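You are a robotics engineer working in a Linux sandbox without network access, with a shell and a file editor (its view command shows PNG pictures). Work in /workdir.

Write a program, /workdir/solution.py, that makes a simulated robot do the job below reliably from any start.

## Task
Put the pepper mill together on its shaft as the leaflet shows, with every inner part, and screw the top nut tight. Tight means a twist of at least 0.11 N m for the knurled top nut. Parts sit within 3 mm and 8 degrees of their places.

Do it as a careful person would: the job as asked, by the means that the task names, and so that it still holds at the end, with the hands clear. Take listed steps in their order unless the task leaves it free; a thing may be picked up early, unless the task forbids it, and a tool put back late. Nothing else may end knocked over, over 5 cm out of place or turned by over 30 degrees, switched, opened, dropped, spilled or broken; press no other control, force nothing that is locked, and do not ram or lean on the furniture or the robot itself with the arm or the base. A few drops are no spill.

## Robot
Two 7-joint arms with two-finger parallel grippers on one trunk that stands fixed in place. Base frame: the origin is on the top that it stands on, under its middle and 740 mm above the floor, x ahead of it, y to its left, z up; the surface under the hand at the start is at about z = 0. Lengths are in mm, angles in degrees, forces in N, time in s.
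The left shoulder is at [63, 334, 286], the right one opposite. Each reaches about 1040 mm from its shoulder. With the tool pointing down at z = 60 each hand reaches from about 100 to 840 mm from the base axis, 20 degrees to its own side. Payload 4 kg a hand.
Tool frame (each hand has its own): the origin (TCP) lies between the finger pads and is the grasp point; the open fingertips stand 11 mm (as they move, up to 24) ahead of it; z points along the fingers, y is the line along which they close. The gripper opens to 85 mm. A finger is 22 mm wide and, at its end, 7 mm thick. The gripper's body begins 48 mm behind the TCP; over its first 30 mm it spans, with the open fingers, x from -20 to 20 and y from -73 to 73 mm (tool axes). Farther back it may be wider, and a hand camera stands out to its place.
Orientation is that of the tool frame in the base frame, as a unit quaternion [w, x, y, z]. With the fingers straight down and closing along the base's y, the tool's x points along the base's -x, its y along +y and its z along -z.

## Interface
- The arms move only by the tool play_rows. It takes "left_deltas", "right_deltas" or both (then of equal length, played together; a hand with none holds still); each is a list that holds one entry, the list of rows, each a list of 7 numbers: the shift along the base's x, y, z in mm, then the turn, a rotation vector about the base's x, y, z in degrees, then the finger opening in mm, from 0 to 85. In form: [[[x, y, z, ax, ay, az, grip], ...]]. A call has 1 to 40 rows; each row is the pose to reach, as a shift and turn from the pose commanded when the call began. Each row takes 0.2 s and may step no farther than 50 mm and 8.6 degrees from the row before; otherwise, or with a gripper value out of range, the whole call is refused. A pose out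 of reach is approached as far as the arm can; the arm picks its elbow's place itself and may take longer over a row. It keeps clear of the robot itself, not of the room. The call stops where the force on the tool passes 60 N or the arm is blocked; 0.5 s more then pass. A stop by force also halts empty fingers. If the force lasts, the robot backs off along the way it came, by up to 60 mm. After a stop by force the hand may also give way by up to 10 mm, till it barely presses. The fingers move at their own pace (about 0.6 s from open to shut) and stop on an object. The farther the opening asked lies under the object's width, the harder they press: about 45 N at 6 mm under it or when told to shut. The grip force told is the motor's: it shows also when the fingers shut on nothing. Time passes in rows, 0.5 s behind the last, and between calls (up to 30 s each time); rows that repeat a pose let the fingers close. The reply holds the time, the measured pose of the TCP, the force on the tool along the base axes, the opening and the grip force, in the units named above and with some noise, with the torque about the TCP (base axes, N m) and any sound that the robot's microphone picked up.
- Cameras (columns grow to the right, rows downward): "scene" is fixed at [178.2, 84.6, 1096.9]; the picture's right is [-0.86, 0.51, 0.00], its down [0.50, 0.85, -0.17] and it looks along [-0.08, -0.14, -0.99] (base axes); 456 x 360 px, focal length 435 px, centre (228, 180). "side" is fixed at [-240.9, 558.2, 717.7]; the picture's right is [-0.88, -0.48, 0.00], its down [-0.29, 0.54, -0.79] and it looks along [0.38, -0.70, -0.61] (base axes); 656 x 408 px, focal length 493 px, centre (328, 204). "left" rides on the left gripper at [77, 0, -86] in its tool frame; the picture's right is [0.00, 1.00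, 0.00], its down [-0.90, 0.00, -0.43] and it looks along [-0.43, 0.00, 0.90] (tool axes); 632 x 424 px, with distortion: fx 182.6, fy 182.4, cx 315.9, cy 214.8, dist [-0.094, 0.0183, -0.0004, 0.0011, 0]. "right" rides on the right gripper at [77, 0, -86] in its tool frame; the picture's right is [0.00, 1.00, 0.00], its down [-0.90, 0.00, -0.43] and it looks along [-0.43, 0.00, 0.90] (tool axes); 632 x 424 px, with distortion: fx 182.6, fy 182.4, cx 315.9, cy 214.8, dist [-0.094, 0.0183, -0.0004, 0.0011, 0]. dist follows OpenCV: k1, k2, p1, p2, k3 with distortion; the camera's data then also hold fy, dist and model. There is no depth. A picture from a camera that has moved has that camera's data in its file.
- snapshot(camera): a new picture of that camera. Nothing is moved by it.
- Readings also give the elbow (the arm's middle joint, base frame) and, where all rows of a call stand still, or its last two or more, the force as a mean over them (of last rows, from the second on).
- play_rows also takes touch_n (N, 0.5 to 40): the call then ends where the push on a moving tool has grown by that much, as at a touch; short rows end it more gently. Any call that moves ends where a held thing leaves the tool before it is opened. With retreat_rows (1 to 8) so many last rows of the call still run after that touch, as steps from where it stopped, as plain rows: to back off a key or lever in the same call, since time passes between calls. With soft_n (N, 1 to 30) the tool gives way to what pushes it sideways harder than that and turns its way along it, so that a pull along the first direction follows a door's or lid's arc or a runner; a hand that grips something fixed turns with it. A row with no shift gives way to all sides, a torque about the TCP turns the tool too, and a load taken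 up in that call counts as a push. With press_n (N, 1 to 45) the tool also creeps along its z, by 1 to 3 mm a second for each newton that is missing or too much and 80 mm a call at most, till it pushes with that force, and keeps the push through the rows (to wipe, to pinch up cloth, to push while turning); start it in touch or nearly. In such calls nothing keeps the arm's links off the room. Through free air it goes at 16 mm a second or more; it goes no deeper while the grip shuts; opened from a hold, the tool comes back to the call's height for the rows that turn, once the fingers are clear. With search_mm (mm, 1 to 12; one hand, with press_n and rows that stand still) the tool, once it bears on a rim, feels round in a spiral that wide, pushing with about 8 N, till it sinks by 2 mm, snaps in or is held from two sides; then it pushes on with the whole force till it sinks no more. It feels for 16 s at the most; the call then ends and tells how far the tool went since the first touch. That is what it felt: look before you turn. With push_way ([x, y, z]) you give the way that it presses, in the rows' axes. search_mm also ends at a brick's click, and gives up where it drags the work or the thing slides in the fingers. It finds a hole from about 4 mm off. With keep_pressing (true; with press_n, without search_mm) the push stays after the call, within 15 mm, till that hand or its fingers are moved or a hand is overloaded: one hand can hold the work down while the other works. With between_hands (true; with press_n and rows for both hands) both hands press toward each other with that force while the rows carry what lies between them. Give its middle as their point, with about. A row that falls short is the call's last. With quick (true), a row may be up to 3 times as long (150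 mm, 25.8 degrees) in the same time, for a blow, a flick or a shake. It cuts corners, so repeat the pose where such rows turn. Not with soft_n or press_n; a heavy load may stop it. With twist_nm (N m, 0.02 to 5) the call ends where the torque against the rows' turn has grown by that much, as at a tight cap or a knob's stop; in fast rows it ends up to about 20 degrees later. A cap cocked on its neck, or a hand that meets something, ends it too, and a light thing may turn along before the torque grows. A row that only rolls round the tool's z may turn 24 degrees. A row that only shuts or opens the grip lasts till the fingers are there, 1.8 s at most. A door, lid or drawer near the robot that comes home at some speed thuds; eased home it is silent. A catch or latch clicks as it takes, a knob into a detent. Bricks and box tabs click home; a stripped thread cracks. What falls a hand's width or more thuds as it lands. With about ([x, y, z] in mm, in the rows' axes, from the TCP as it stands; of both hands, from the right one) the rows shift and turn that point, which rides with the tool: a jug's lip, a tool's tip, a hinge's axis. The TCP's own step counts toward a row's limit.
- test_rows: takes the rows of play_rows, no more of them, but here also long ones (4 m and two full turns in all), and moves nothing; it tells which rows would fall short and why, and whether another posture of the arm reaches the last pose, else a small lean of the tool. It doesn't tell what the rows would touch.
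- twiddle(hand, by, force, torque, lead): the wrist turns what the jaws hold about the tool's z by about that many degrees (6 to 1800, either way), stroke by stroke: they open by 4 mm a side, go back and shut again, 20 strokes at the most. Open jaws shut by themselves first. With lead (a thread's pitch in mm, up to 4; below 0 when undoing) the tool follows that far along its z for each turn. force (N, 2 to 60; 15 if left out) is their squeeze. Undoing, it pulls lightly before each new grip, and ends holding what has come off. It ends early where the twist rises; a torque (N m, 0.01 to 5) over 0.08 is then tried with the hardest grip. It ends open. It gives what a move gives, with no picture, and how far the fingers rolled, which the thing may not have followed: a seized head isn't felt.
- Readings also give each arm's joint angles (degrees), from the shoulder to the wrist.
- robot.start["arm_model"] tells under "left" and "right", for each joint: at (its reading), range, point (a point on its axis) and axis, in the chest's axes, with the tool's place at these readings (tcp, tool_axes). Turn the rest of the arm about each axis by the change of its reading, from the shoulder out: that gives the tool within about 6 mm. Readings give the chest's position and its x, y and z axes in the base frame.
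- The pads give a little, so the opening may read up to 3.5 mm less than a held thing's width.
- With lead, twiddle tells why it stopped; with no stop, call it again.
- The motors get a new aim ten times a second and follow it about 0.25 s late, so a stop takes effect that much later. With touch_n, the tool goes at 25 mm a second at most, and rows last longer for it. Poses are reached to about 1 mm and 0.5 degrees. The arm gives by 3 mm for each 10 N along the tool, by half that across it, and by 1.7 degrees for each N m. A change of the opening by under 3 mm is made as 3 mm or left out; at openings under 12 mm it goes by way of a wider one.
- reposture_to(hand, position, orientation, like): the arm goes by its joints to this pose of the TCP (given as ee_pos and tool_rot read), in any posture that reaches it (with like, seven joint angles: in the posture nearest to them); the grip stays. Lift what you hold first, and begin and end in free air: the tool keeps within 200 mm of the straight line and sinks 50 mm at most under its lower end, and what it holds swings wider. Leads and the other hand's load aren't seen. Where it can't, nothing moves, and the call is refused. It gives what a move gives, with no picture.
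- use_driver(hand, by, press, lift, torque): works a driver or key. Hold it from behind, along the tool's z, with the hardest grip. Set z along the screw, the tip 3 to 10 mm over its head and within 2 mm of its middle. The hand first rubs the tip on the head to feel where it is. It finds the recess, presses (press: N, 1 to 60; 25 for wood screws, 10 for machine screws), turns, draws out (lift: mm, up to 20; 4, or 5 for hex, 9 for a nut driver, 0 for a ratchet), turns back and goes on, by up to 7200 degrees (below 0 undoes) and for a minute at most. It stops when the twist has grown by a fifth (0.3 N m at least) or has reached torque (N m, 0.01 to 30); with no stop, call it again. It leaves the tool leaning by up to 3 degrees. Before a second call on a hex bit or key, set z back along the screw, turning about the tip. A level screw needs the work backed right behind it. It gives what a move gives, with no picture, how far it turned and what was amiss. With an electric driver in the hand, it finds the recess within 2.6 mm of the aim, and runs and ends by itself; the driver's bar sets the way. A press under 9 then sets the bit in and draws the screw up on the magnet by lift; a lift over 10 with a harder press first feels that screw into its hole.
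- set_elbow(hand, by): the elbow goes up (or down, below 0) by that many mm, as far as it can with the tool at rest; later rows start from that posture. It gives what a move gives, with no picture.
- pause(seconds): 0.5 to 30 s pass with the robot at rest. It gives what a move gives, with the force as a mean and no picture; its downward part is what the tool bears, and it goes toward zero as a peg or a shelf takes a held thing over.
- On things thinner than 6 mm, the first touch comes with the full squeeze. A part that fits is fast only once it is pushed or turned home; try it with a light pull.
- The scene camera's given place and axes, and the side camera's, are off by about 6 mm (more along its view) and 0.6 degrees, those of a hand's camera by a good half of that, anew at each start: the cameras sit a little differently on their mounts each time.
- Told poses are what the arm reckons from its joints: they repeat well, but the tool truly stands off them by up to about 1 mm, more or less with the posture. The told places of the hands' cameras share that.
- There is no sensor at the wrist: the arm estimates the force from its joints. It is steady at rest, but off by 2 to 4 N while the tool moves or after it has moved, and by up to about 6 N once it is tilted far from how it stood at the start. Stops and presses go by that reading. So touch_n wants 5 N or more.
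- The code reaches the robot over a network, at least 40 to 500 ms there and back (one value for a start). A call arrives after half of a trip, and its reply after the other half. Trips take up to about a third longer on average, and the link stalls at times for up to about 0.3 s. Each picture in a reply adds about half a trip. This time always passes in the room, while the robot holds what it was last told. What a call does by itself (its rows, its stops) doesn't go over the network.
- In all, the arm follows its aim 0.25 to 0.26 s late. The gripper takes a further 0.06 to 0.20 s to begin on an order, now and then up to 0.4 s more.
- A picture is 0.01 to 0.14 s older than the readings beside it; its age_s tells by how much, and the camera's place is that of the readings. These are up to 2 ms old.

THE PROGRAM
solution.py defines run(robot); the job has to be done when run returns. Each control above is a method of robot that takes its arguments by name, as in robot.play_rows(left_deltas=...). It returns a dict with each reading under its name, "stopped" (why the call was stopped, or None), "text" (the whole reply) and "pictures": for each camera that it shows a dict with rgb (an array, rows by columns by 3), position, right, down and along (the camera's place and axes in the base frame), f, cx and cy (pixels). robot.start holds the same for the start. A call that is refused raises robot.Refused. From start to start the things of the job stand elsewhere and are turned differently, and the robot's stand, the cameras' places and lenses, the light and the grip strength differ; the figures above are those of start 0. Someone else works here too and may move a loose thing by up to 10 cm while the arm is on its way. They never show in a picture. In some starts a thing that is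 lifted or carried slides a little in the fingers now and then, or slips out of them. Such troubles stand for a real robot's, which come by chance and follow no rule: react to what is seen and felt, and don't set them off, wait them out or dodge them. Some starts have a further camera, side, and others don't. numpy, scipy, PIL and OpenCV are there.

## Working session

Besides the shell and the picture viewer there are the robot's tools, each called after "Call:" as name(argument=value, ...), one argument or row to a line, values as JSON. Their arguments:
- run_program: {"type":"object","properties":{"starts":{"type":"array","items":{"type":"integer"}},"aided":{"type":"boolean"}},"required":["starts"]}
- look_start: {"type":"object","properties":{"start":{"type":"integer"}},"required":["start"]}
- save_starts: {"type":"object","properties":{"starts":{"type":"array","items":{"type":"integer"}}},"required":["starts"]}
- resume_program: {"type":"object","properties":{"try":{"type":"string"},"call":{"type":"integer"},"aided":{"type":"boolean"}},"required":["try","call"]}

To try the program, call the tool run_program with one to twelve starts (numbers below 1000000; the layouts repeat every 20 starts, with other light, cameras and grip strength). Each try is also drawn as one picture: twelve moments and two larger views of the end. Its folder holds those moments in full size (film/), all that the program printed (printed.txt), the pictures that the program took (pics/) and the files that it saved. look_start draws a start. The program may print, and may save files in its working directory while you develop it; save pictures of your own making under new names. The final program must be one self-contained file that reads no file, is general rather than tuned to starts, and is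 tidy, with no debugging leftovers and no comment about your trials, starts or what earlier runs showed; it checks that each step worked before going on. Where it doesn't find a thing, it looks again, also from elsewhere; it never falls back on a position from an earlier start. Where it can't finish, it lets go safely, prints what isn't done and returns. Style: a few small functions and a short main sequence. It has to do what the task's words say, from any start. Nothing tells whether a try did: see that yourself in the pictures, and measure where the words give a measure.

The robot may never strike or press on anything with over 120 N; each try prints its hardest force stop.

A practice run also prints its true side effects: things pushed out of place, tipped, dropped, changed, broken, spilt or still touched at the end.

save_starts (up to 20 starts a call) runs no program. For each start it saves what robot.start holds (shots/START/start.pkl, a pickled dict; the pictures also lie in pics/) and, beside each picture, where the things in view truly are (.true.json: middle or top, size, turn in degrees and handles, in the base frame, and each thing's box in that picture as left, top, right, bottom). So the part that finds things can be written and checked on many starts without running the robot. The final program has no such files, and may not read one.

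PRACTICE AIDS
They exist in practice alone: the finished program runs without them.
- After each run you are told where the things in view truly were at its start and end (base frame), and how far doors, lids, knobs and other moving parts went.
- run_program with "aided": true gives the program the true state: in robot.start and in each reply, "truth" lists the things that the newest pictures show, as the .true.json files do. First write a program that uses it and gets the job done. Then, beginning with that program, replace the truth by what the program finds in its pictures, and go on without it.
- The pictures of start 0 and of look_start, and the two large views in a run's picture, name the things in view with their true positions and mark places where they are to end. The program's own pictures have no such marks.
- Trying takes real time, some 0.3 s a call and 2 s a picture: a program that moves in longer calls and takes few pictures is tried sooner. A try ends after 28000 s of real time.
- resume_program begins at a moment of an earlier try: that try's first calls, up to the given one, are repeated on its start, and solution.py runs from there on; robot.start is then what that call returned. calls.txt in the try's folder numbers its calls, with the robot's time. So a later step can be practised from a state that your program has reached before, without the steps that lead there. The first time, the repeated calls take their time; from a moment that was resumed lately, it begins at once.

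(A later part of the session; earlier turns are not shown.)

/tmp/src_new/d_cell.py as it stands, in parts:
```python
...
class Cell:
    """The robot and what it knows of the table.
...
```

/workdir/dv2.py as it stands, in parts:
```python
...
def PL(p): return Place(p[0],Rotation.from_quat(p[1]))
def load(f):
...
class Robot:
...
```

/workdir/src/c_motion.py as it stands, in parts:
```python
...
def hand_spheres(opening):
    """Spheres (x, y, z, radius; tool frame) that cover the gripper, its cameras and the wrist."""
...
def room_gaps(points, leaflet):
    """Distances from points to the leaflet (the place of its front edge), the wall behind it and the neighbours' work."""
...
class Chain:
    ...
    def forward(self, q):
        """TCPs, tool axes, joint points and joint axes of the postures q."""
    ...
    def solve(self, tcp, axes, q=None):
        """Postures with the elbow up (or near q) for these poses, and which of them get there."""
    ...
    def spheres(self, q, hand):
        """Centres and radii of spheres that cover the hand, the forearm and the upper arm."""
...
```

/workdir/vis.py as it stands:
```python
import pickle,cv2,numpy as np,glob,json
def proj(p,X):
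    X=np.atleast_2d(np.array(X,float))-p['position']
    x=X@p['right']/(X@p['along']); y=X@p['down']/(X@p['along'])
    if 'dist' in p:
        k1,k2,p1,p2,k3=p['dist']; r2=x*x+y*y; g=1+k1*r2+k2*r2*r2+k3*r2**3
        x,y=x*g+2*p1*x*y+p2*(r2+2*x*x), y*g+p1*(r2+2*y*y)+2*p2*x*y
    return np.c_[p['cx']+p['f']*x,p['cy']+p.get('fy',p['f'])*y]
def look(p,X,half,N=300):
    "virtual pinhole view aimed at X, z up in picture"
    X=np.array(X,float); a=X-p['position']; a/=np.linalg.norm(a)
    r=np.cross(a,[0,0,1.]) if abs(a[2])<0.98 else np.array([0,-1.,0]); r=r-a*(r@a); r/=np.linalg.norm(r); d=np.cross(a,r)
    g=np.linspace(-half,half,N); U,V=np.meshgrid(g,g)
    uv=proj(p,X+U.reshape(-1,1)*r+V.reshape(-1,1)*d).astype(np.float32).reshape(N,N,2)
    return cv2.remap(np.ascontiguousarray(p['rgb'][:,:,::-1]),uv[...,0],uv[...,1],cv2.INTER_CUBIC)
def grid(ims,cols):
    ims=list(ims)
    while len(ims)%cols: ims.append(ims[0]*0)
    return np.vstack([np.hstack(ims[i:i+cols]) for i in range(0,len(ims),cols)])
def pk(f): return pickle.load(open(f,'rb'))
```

View /workdir/a.png

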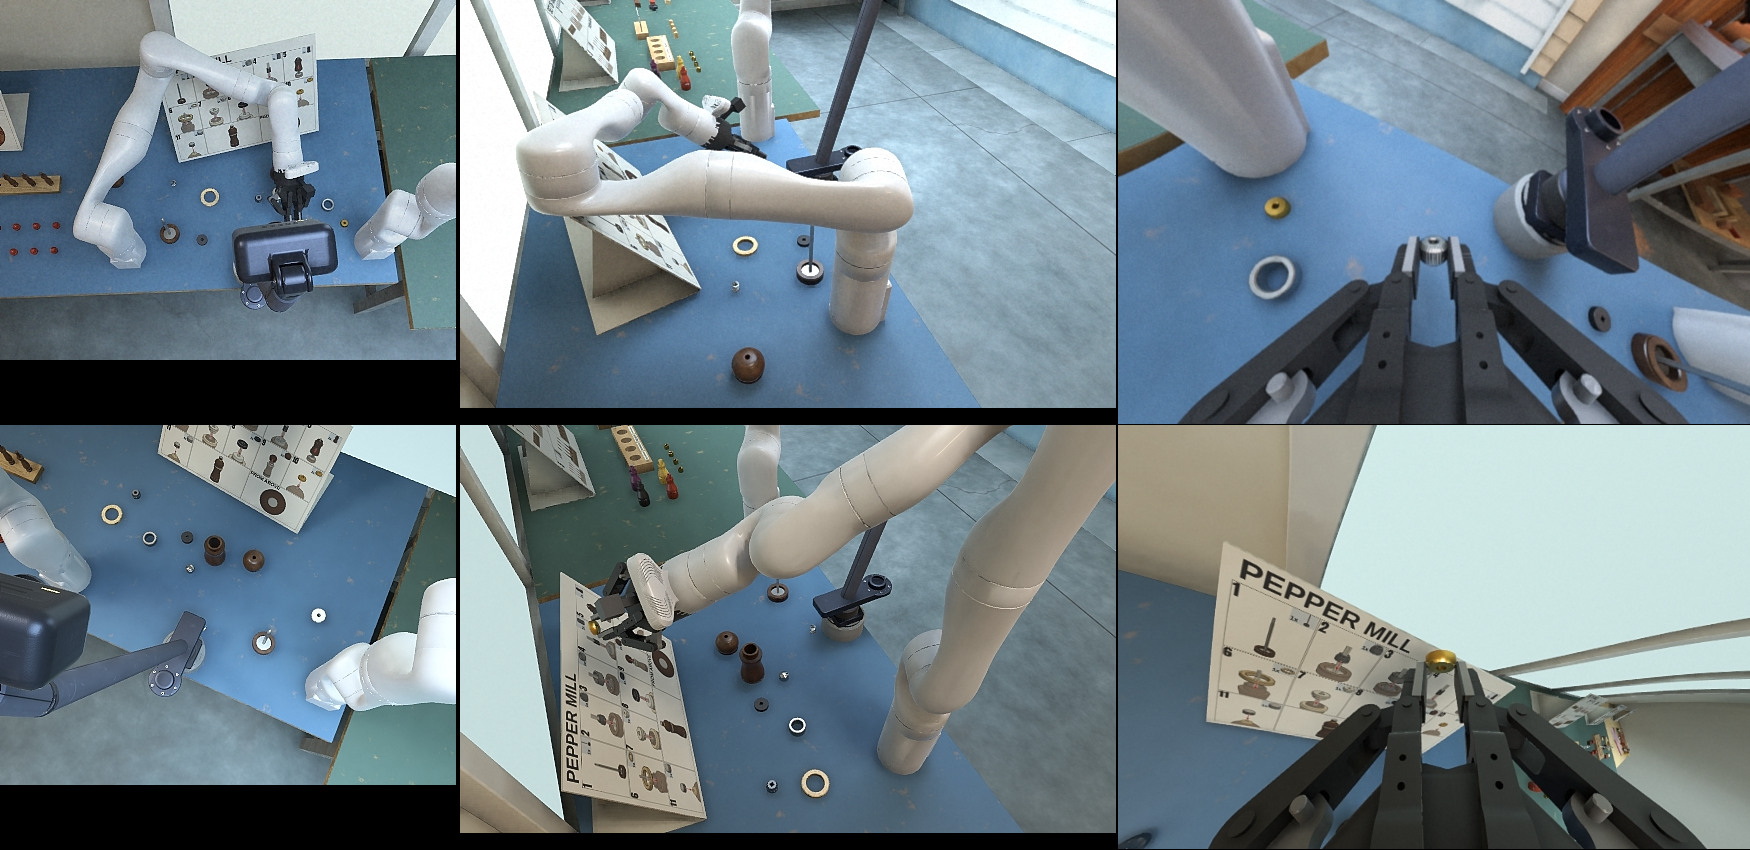

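```bash
cd /workdir; cat > el.py <<'EOF'
from dv2 import *
c=Cell(Robot(1)); R=[]
for f in sorted(glob.glob('runs/0[45]*/v*.pkl')):
    d=pickle.load(open(f,'rb'))
    if d['camera'] not in('left','right') or not d['leaflet']: continue
    a=c.arms[d['camera']=='right']; q=np.array(d['state'][a.name+'_joint angles'],float)
    tcp,tool,pts,_=a.chain.forward(q[None]); q0=q.copy()
    m,ok=a.chain.solve(tcp,tool)
    cen,rad=a.chain.spheres(q[None],hand_spheres(40)); gap=(room_gaps(cen,PL(d['leaflet']))-rad)[0][-13:].min()
    R.append((f,a.side,*q,*m[0],ok[0],gap,pts[0,3,2],*tcp[0],np.degrees(np.arccos(-tool[0,2,2]))))
pickle.dump(R,open('el.pkl','wb'))
A=np.array([r[1:] for r in R],float); j3=np.abs(A[:,3])
print(len(A),'|j3| pct',np.percentile(j3,[50,90,99,100]),'link gap to room pct',np.percentile(A[:,16],[0,0.5,2,10]))
for i in np.argsort(-j3)[:28]: print(R[i][0][5:],int(A[i,0]),A[i,1:8].round(),'model',A[i,8:15].round(),'gap %.0f elbowz %.0f'%tuple(A[i,16:18]),A[i,18:].round())
EOF
python3 el.py | sed 's/\. / /g; s/  */ /g'; grep -l "leant on\|arm was blocked\|force on the tool passed" runs/*/log.txt runs/*/printed.txt
```

```text
2894 |j3| pct [ 9.65 28.8 54.11 73.9 ] link gap to room pct [ 25.63 35.54 76 166.63]
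044_start103/v0100_sweep.pkl -1 [ -13 4 -74 124 5 55 -154.] model [ 60 -0 1 126 0 55 -149.] gap 186 elbowz 706 [ 190 -113 214 0.]
042_start94/v0104_sweep.pkl -1 [ -12 4 -73 124 4 55 -153.] model [ 59 -0 1 126 -0 55 -148.] gap 186 elbowz 706 [ 190 -113 214 0.]
054_start85/v1089_sweep.pkl 1 [ -13 3 -72 125 4 54 -152.] model [ 60 -1 1 126 -0 54 -149.] gap 186 elbowz 706 [190 113 214 0.]
053_start103/v0099_sweep.pkl -1 [ -11 4 -72 124 5 54 -153.] model [ 60 -0 1 126 0 54 -149.] gap 186 elbowz 706 [ 190 -112 214 0.]
040_start91/v0104_sweep.pkl -1 [ -9 4 -70 124 5 55 -153.] model [ 60 -0 1 126 -0 55 -149.] gap 186 elbowz 706 [ 189 -112 214 0.]
042_start97/v0111_sweep.pkl -1 [ -10 2 -69 125 3 54 -151.] model [ 60 -1 1 126 0 54 -149.] gap 186 elbowz 706 [ 190 -113 214 0.]
054_start114/v0108_sweep.pkl -1 [ -8 4 -69 124 4 55 -152.] model [ 60 -0 1 126 -0 55 -148.] gap 186 elbowz 706 [ 189 -113 214 0.]
053_start119/v0104_sweep.pkl -1 [ -8 3 -67 124 3 54 -152.] model [ 59 -0 1 126 -0 55 -148.] gap 186 elbowz 706 [ 190 -113 214 0.]
054_start41/v0113_sweep.pkl -1 [ -7 3 -67 124 4 54 -152.] model [ 60 -0 1 126 0 54 -149.] gap 186 elbowz 706 [ 190 -112 214 0.]
054_start41/v2130_sweep.pkl -1 [ 10 14 -64 102 12 73 103.] model [ 62 6 -1 103 -0 72 117.] gap 184 elbowz 696 [211 -30 294 0.]
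040_start87/v1031_sweep.pkl 1 [ -1 -2 -60 126 -2 54 -134.] model [ 63 -2 1 128 -0 54 -137.] gap 186 elbowz 706 [170 115 214 0.]
040_start87/v1274_sweep.pkl 1 [ 12 11 -60 100 10 75 106.] model [ 62 5 -1 101 0 74 117.] gap 185 elbowz 700 [211 30 309 0.]
040_start91/v0402_search.pkl -1 [-20 4 -59 121 4 57 108.] model [ 36 1 -1 122 0 57 113.] gap 186 elbowz 706 [ 276 -167 225 0.]
054_start67/v0026_sweep.pkl 1 [ 13 11 -59 102 10 72 105.] model [ 62 5 -1 104 0 71 117.] gap 185 elbowz 699 [212 30 293 0.]
040_start87/v1142_sweep.pkl 1 [ 14 11 -58 102 10 72 105.] model [ 63 5 -1 104 1 71 116.] gap 185 elbowz 700 [211 31 293 1.]
050_start103/v1006_lk.pkl -1 [ 78 6 58 127 -7 49 -121.] model [ 26 5 1 126 0 49 -131.] gap 185 elbowz 703 [ 310 -211 190 1.]
044_start103/v1033_sweep.pkl -1 [ 14 11 -57 102 10 72 106.] model [ 62 5 -1 104 0 71 117.] gap 185 elbowz 699 [212 -30 294 0.]
050_start103/v0873_start_nut.pkl 1 [ 43 54 -57 58 43 86 121.] model [ 64 43 -1 60 1 77 145.] gap 161 elbowz 537 [ 315 -210 211 0.]
050_start103/v1008_lk.pkl -1 [ 80 5 57 128 -5 49 -125.] model [ 28 4 1 127 1 49 -133.] gap 186 elbowz 704 [ 300 -209 190 1.]
054_start62/v0097_sweep.pkl -1 [ 2 2 -56 124 2 54 -150.] model [ 59 -0 1 126 -0 55 -148.] gap 186 elbowz 706 [ 190 -112 215 0.]
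050_start103/v0898_lk.pkl 1 [ 42 54 -55 62 42 82 121.] model [ 63 43 -1 63 1 73 145.] gap 160 elbowz 537 [ 320 -202 192 0.]
053_start72/v0110_sweep.pkl -1 [ 4 2 -55 125 2 54 -150.] model [ 60 -0 1 126 -0 54 -149.] gap 186 elbowz 706 [ 190 -113 214 0.]
050_start103/v0894_lk.pkl 1 [ 43 55 -55 60 42 83 121.] model [ 64 44 -1 61 1 74 145.] gap 161 elbowz 534 [ 315 -211 193 0.]
054_start41/v1957_sweep.pkl -1 [ 4 2 -55 125 2 54 -150.] model [ 60 -0 1 126 0 54 -149.] gap 186 elbowz 706 [ 189 -113 214 0.]
054_start110/v0098_sweep.pkl -1 [ 4 1 -55 125 1 54 -149.] model [ 60 -1 1 126 -0 54 -149.] gap 186 elbowz 706 [ 190 -113 214 0.]
042_start98/v0108_sweep.pkl -1 [ 4 1 -55 125 1 54 -149.] model [ 59 -1 1 126 -0 55 -148.] gap 186 elbowz 706 [ 190 -114 214 0.]
053_start119/v0371_search.pkl -1 [ 2 8 -55 118 8 57 30.] model [ 51 4 -0 120 0 57 39.] gap 185 elbowz 703 [ 240 -105 224 0.]
053_start88/v0233_approach.pkl 1 [ 70 18 54 120 -48 68 -48.] model [ 27 14 -0 119 -37 56 -62.] gap 182 elbowz 684 [275 46 215 30.]
runs/037_start68/log.txt
runs/054_start114/log.txt
runs/054_start62/log.txt
runs/007_start12/printed.txt
runs/010_start3/printed.txt
runs/054_start62/printed.txt
runs/055_start62/printed.txt
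runs/056_start114/printed.txt
```

```bash
cd /workdir && ls && wc -l src/* && cat bx.sh
```

```text
a.png
att.py
b.png
build_exp.sh
bx.sh
c1.py
c2.py
cal0.py
dat.py
dsc.py
dv.py
dv2.py
e3.py
e4.py
e5.py
e6.py
ed.py
el.pkl
el.py
ev.py
exp1.py
exp2.py
fake.py
fitc.py
fm.py
kin0.py
lab.py
lc.py
lg.sh
lib0.py
mc.py
mc1.txt
mc2.txt
mc3.py
mc4.py
mk.py
mkres.py
ml.py
mock.py
mont.py
nd.py
nd2.py
nd3.pkl
nd3.py
nd4.py
nd5.py
nutst.py
nv.py
nv2.py
nv3.py
old
p0.txt
p1.txt
p2.txt
p3.txt
pics
plan20.py
rc.py
runs
s16.txt
s3.txt
set.pkl
set2.pkl
shots
slips.py
sm.sh
smoke.py
solution.py
src
start0
t.py
tb.sh
tr.py
v
vis.py
x1.py
x10.py
x11.py
x12.py
x13.py
x2.py
x3.py
x4.py
x5.py
x6.py
x7.py
x8.py
x9.py
x_dev.py
x_drop.py
x_nut.py
x_off.py
x_tight.py
x_truth.py
xr.py
   50 src/a_head.py
  114 src/b_parts.py
  383 src/c_motion.py
  104 src/d_cell.py
  212 src/e_eyes.py
  184 src/f_plans.py
  247 src/g_finding.py
  329 src/h_skills.py
 1623 total
cat src/a_head.py src/b_parts.py src/c_motion.py src/d_cell.py src/e_eyes.py src/f_plans.py src/g_finding.py $(ls src/h_*.py 2>/dev/null) "$@" > solution.py; python3 -c "import ast;ast.parse(open('solution.py').read())"
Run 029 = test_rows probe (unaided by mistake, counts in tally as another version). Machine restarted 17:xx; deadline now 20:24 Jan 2
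POLE leans back: x=-0.265(z-90), r15. Robot's own check needs ~+22mm at arm bases.
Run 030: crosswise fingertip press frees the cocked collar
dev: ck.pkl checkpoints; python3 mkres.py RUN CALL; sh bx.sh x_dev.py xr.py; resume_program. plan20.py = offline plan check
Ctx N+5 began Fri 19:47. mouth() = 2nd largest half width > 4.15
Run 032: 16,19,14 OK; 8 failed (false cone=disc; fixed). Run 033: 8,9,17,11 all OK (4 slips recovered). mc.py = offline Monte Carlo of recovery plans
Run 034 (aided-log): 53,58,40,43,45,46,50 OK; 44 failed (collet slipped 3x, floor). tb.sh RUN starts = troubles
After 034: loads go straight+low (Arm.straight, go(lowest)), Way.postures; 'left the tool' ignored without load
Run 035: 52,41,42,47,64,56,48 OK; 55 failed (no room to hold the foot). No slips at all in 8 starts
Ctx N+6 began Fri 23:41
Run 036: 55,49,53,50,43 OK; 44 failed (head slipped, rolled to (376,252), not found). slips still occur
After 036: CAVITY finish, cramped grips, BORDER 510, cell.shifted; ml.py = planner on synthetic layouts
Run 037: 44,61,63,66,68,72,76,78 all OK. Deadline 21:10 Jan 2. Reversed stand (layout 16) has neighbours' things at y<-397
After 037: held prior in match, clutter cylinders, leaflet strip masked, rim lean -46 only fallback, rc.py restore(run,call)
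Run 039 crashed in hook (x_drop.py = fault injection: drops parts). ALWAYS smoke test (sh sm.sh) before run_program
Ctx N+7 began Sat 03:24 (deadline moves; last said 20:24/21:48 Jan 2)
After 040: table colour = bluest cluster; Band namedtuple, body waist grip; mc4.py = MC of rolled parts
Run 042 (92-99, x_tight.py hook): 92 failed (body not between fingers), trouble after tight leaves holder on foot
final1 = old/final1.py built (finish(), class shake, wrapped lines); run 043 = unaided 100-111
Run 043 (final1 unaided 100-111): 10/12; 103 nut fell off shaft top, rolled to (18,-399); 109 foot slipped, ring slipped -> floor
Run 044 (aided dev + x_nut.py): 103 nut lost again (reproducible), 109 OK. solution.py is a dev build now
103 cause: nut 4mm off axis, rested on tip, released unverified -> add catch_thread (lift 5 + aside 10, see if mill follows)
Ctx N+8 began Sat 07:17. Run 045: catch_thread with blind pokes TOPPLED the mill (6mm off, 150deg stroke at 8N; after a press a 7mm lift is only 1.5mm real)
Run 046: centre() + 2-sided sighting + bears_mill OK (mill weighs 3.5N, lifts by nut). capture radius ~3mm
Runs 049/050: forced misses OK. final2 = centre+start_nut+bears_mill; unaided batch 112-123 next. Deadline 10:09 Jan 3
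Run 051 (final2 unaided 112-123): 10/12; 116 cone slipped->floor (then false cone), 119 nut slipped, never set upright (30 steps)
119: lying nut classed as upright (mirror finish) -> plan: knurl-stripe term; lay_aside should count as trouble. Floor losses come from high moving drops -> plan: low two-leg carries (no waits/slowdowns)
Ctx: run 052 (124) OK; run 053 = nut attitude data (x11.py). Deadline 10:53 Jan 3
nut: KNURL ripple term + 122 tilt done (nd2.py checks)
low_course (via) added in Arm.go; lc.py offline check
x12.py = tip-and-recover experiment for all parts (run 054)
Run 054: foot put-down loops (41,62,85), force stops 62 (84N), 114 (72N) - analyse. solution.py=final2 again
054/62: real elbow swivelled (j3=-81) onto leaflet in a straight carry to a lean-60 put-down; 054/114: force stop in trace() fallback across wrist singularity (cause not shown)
```

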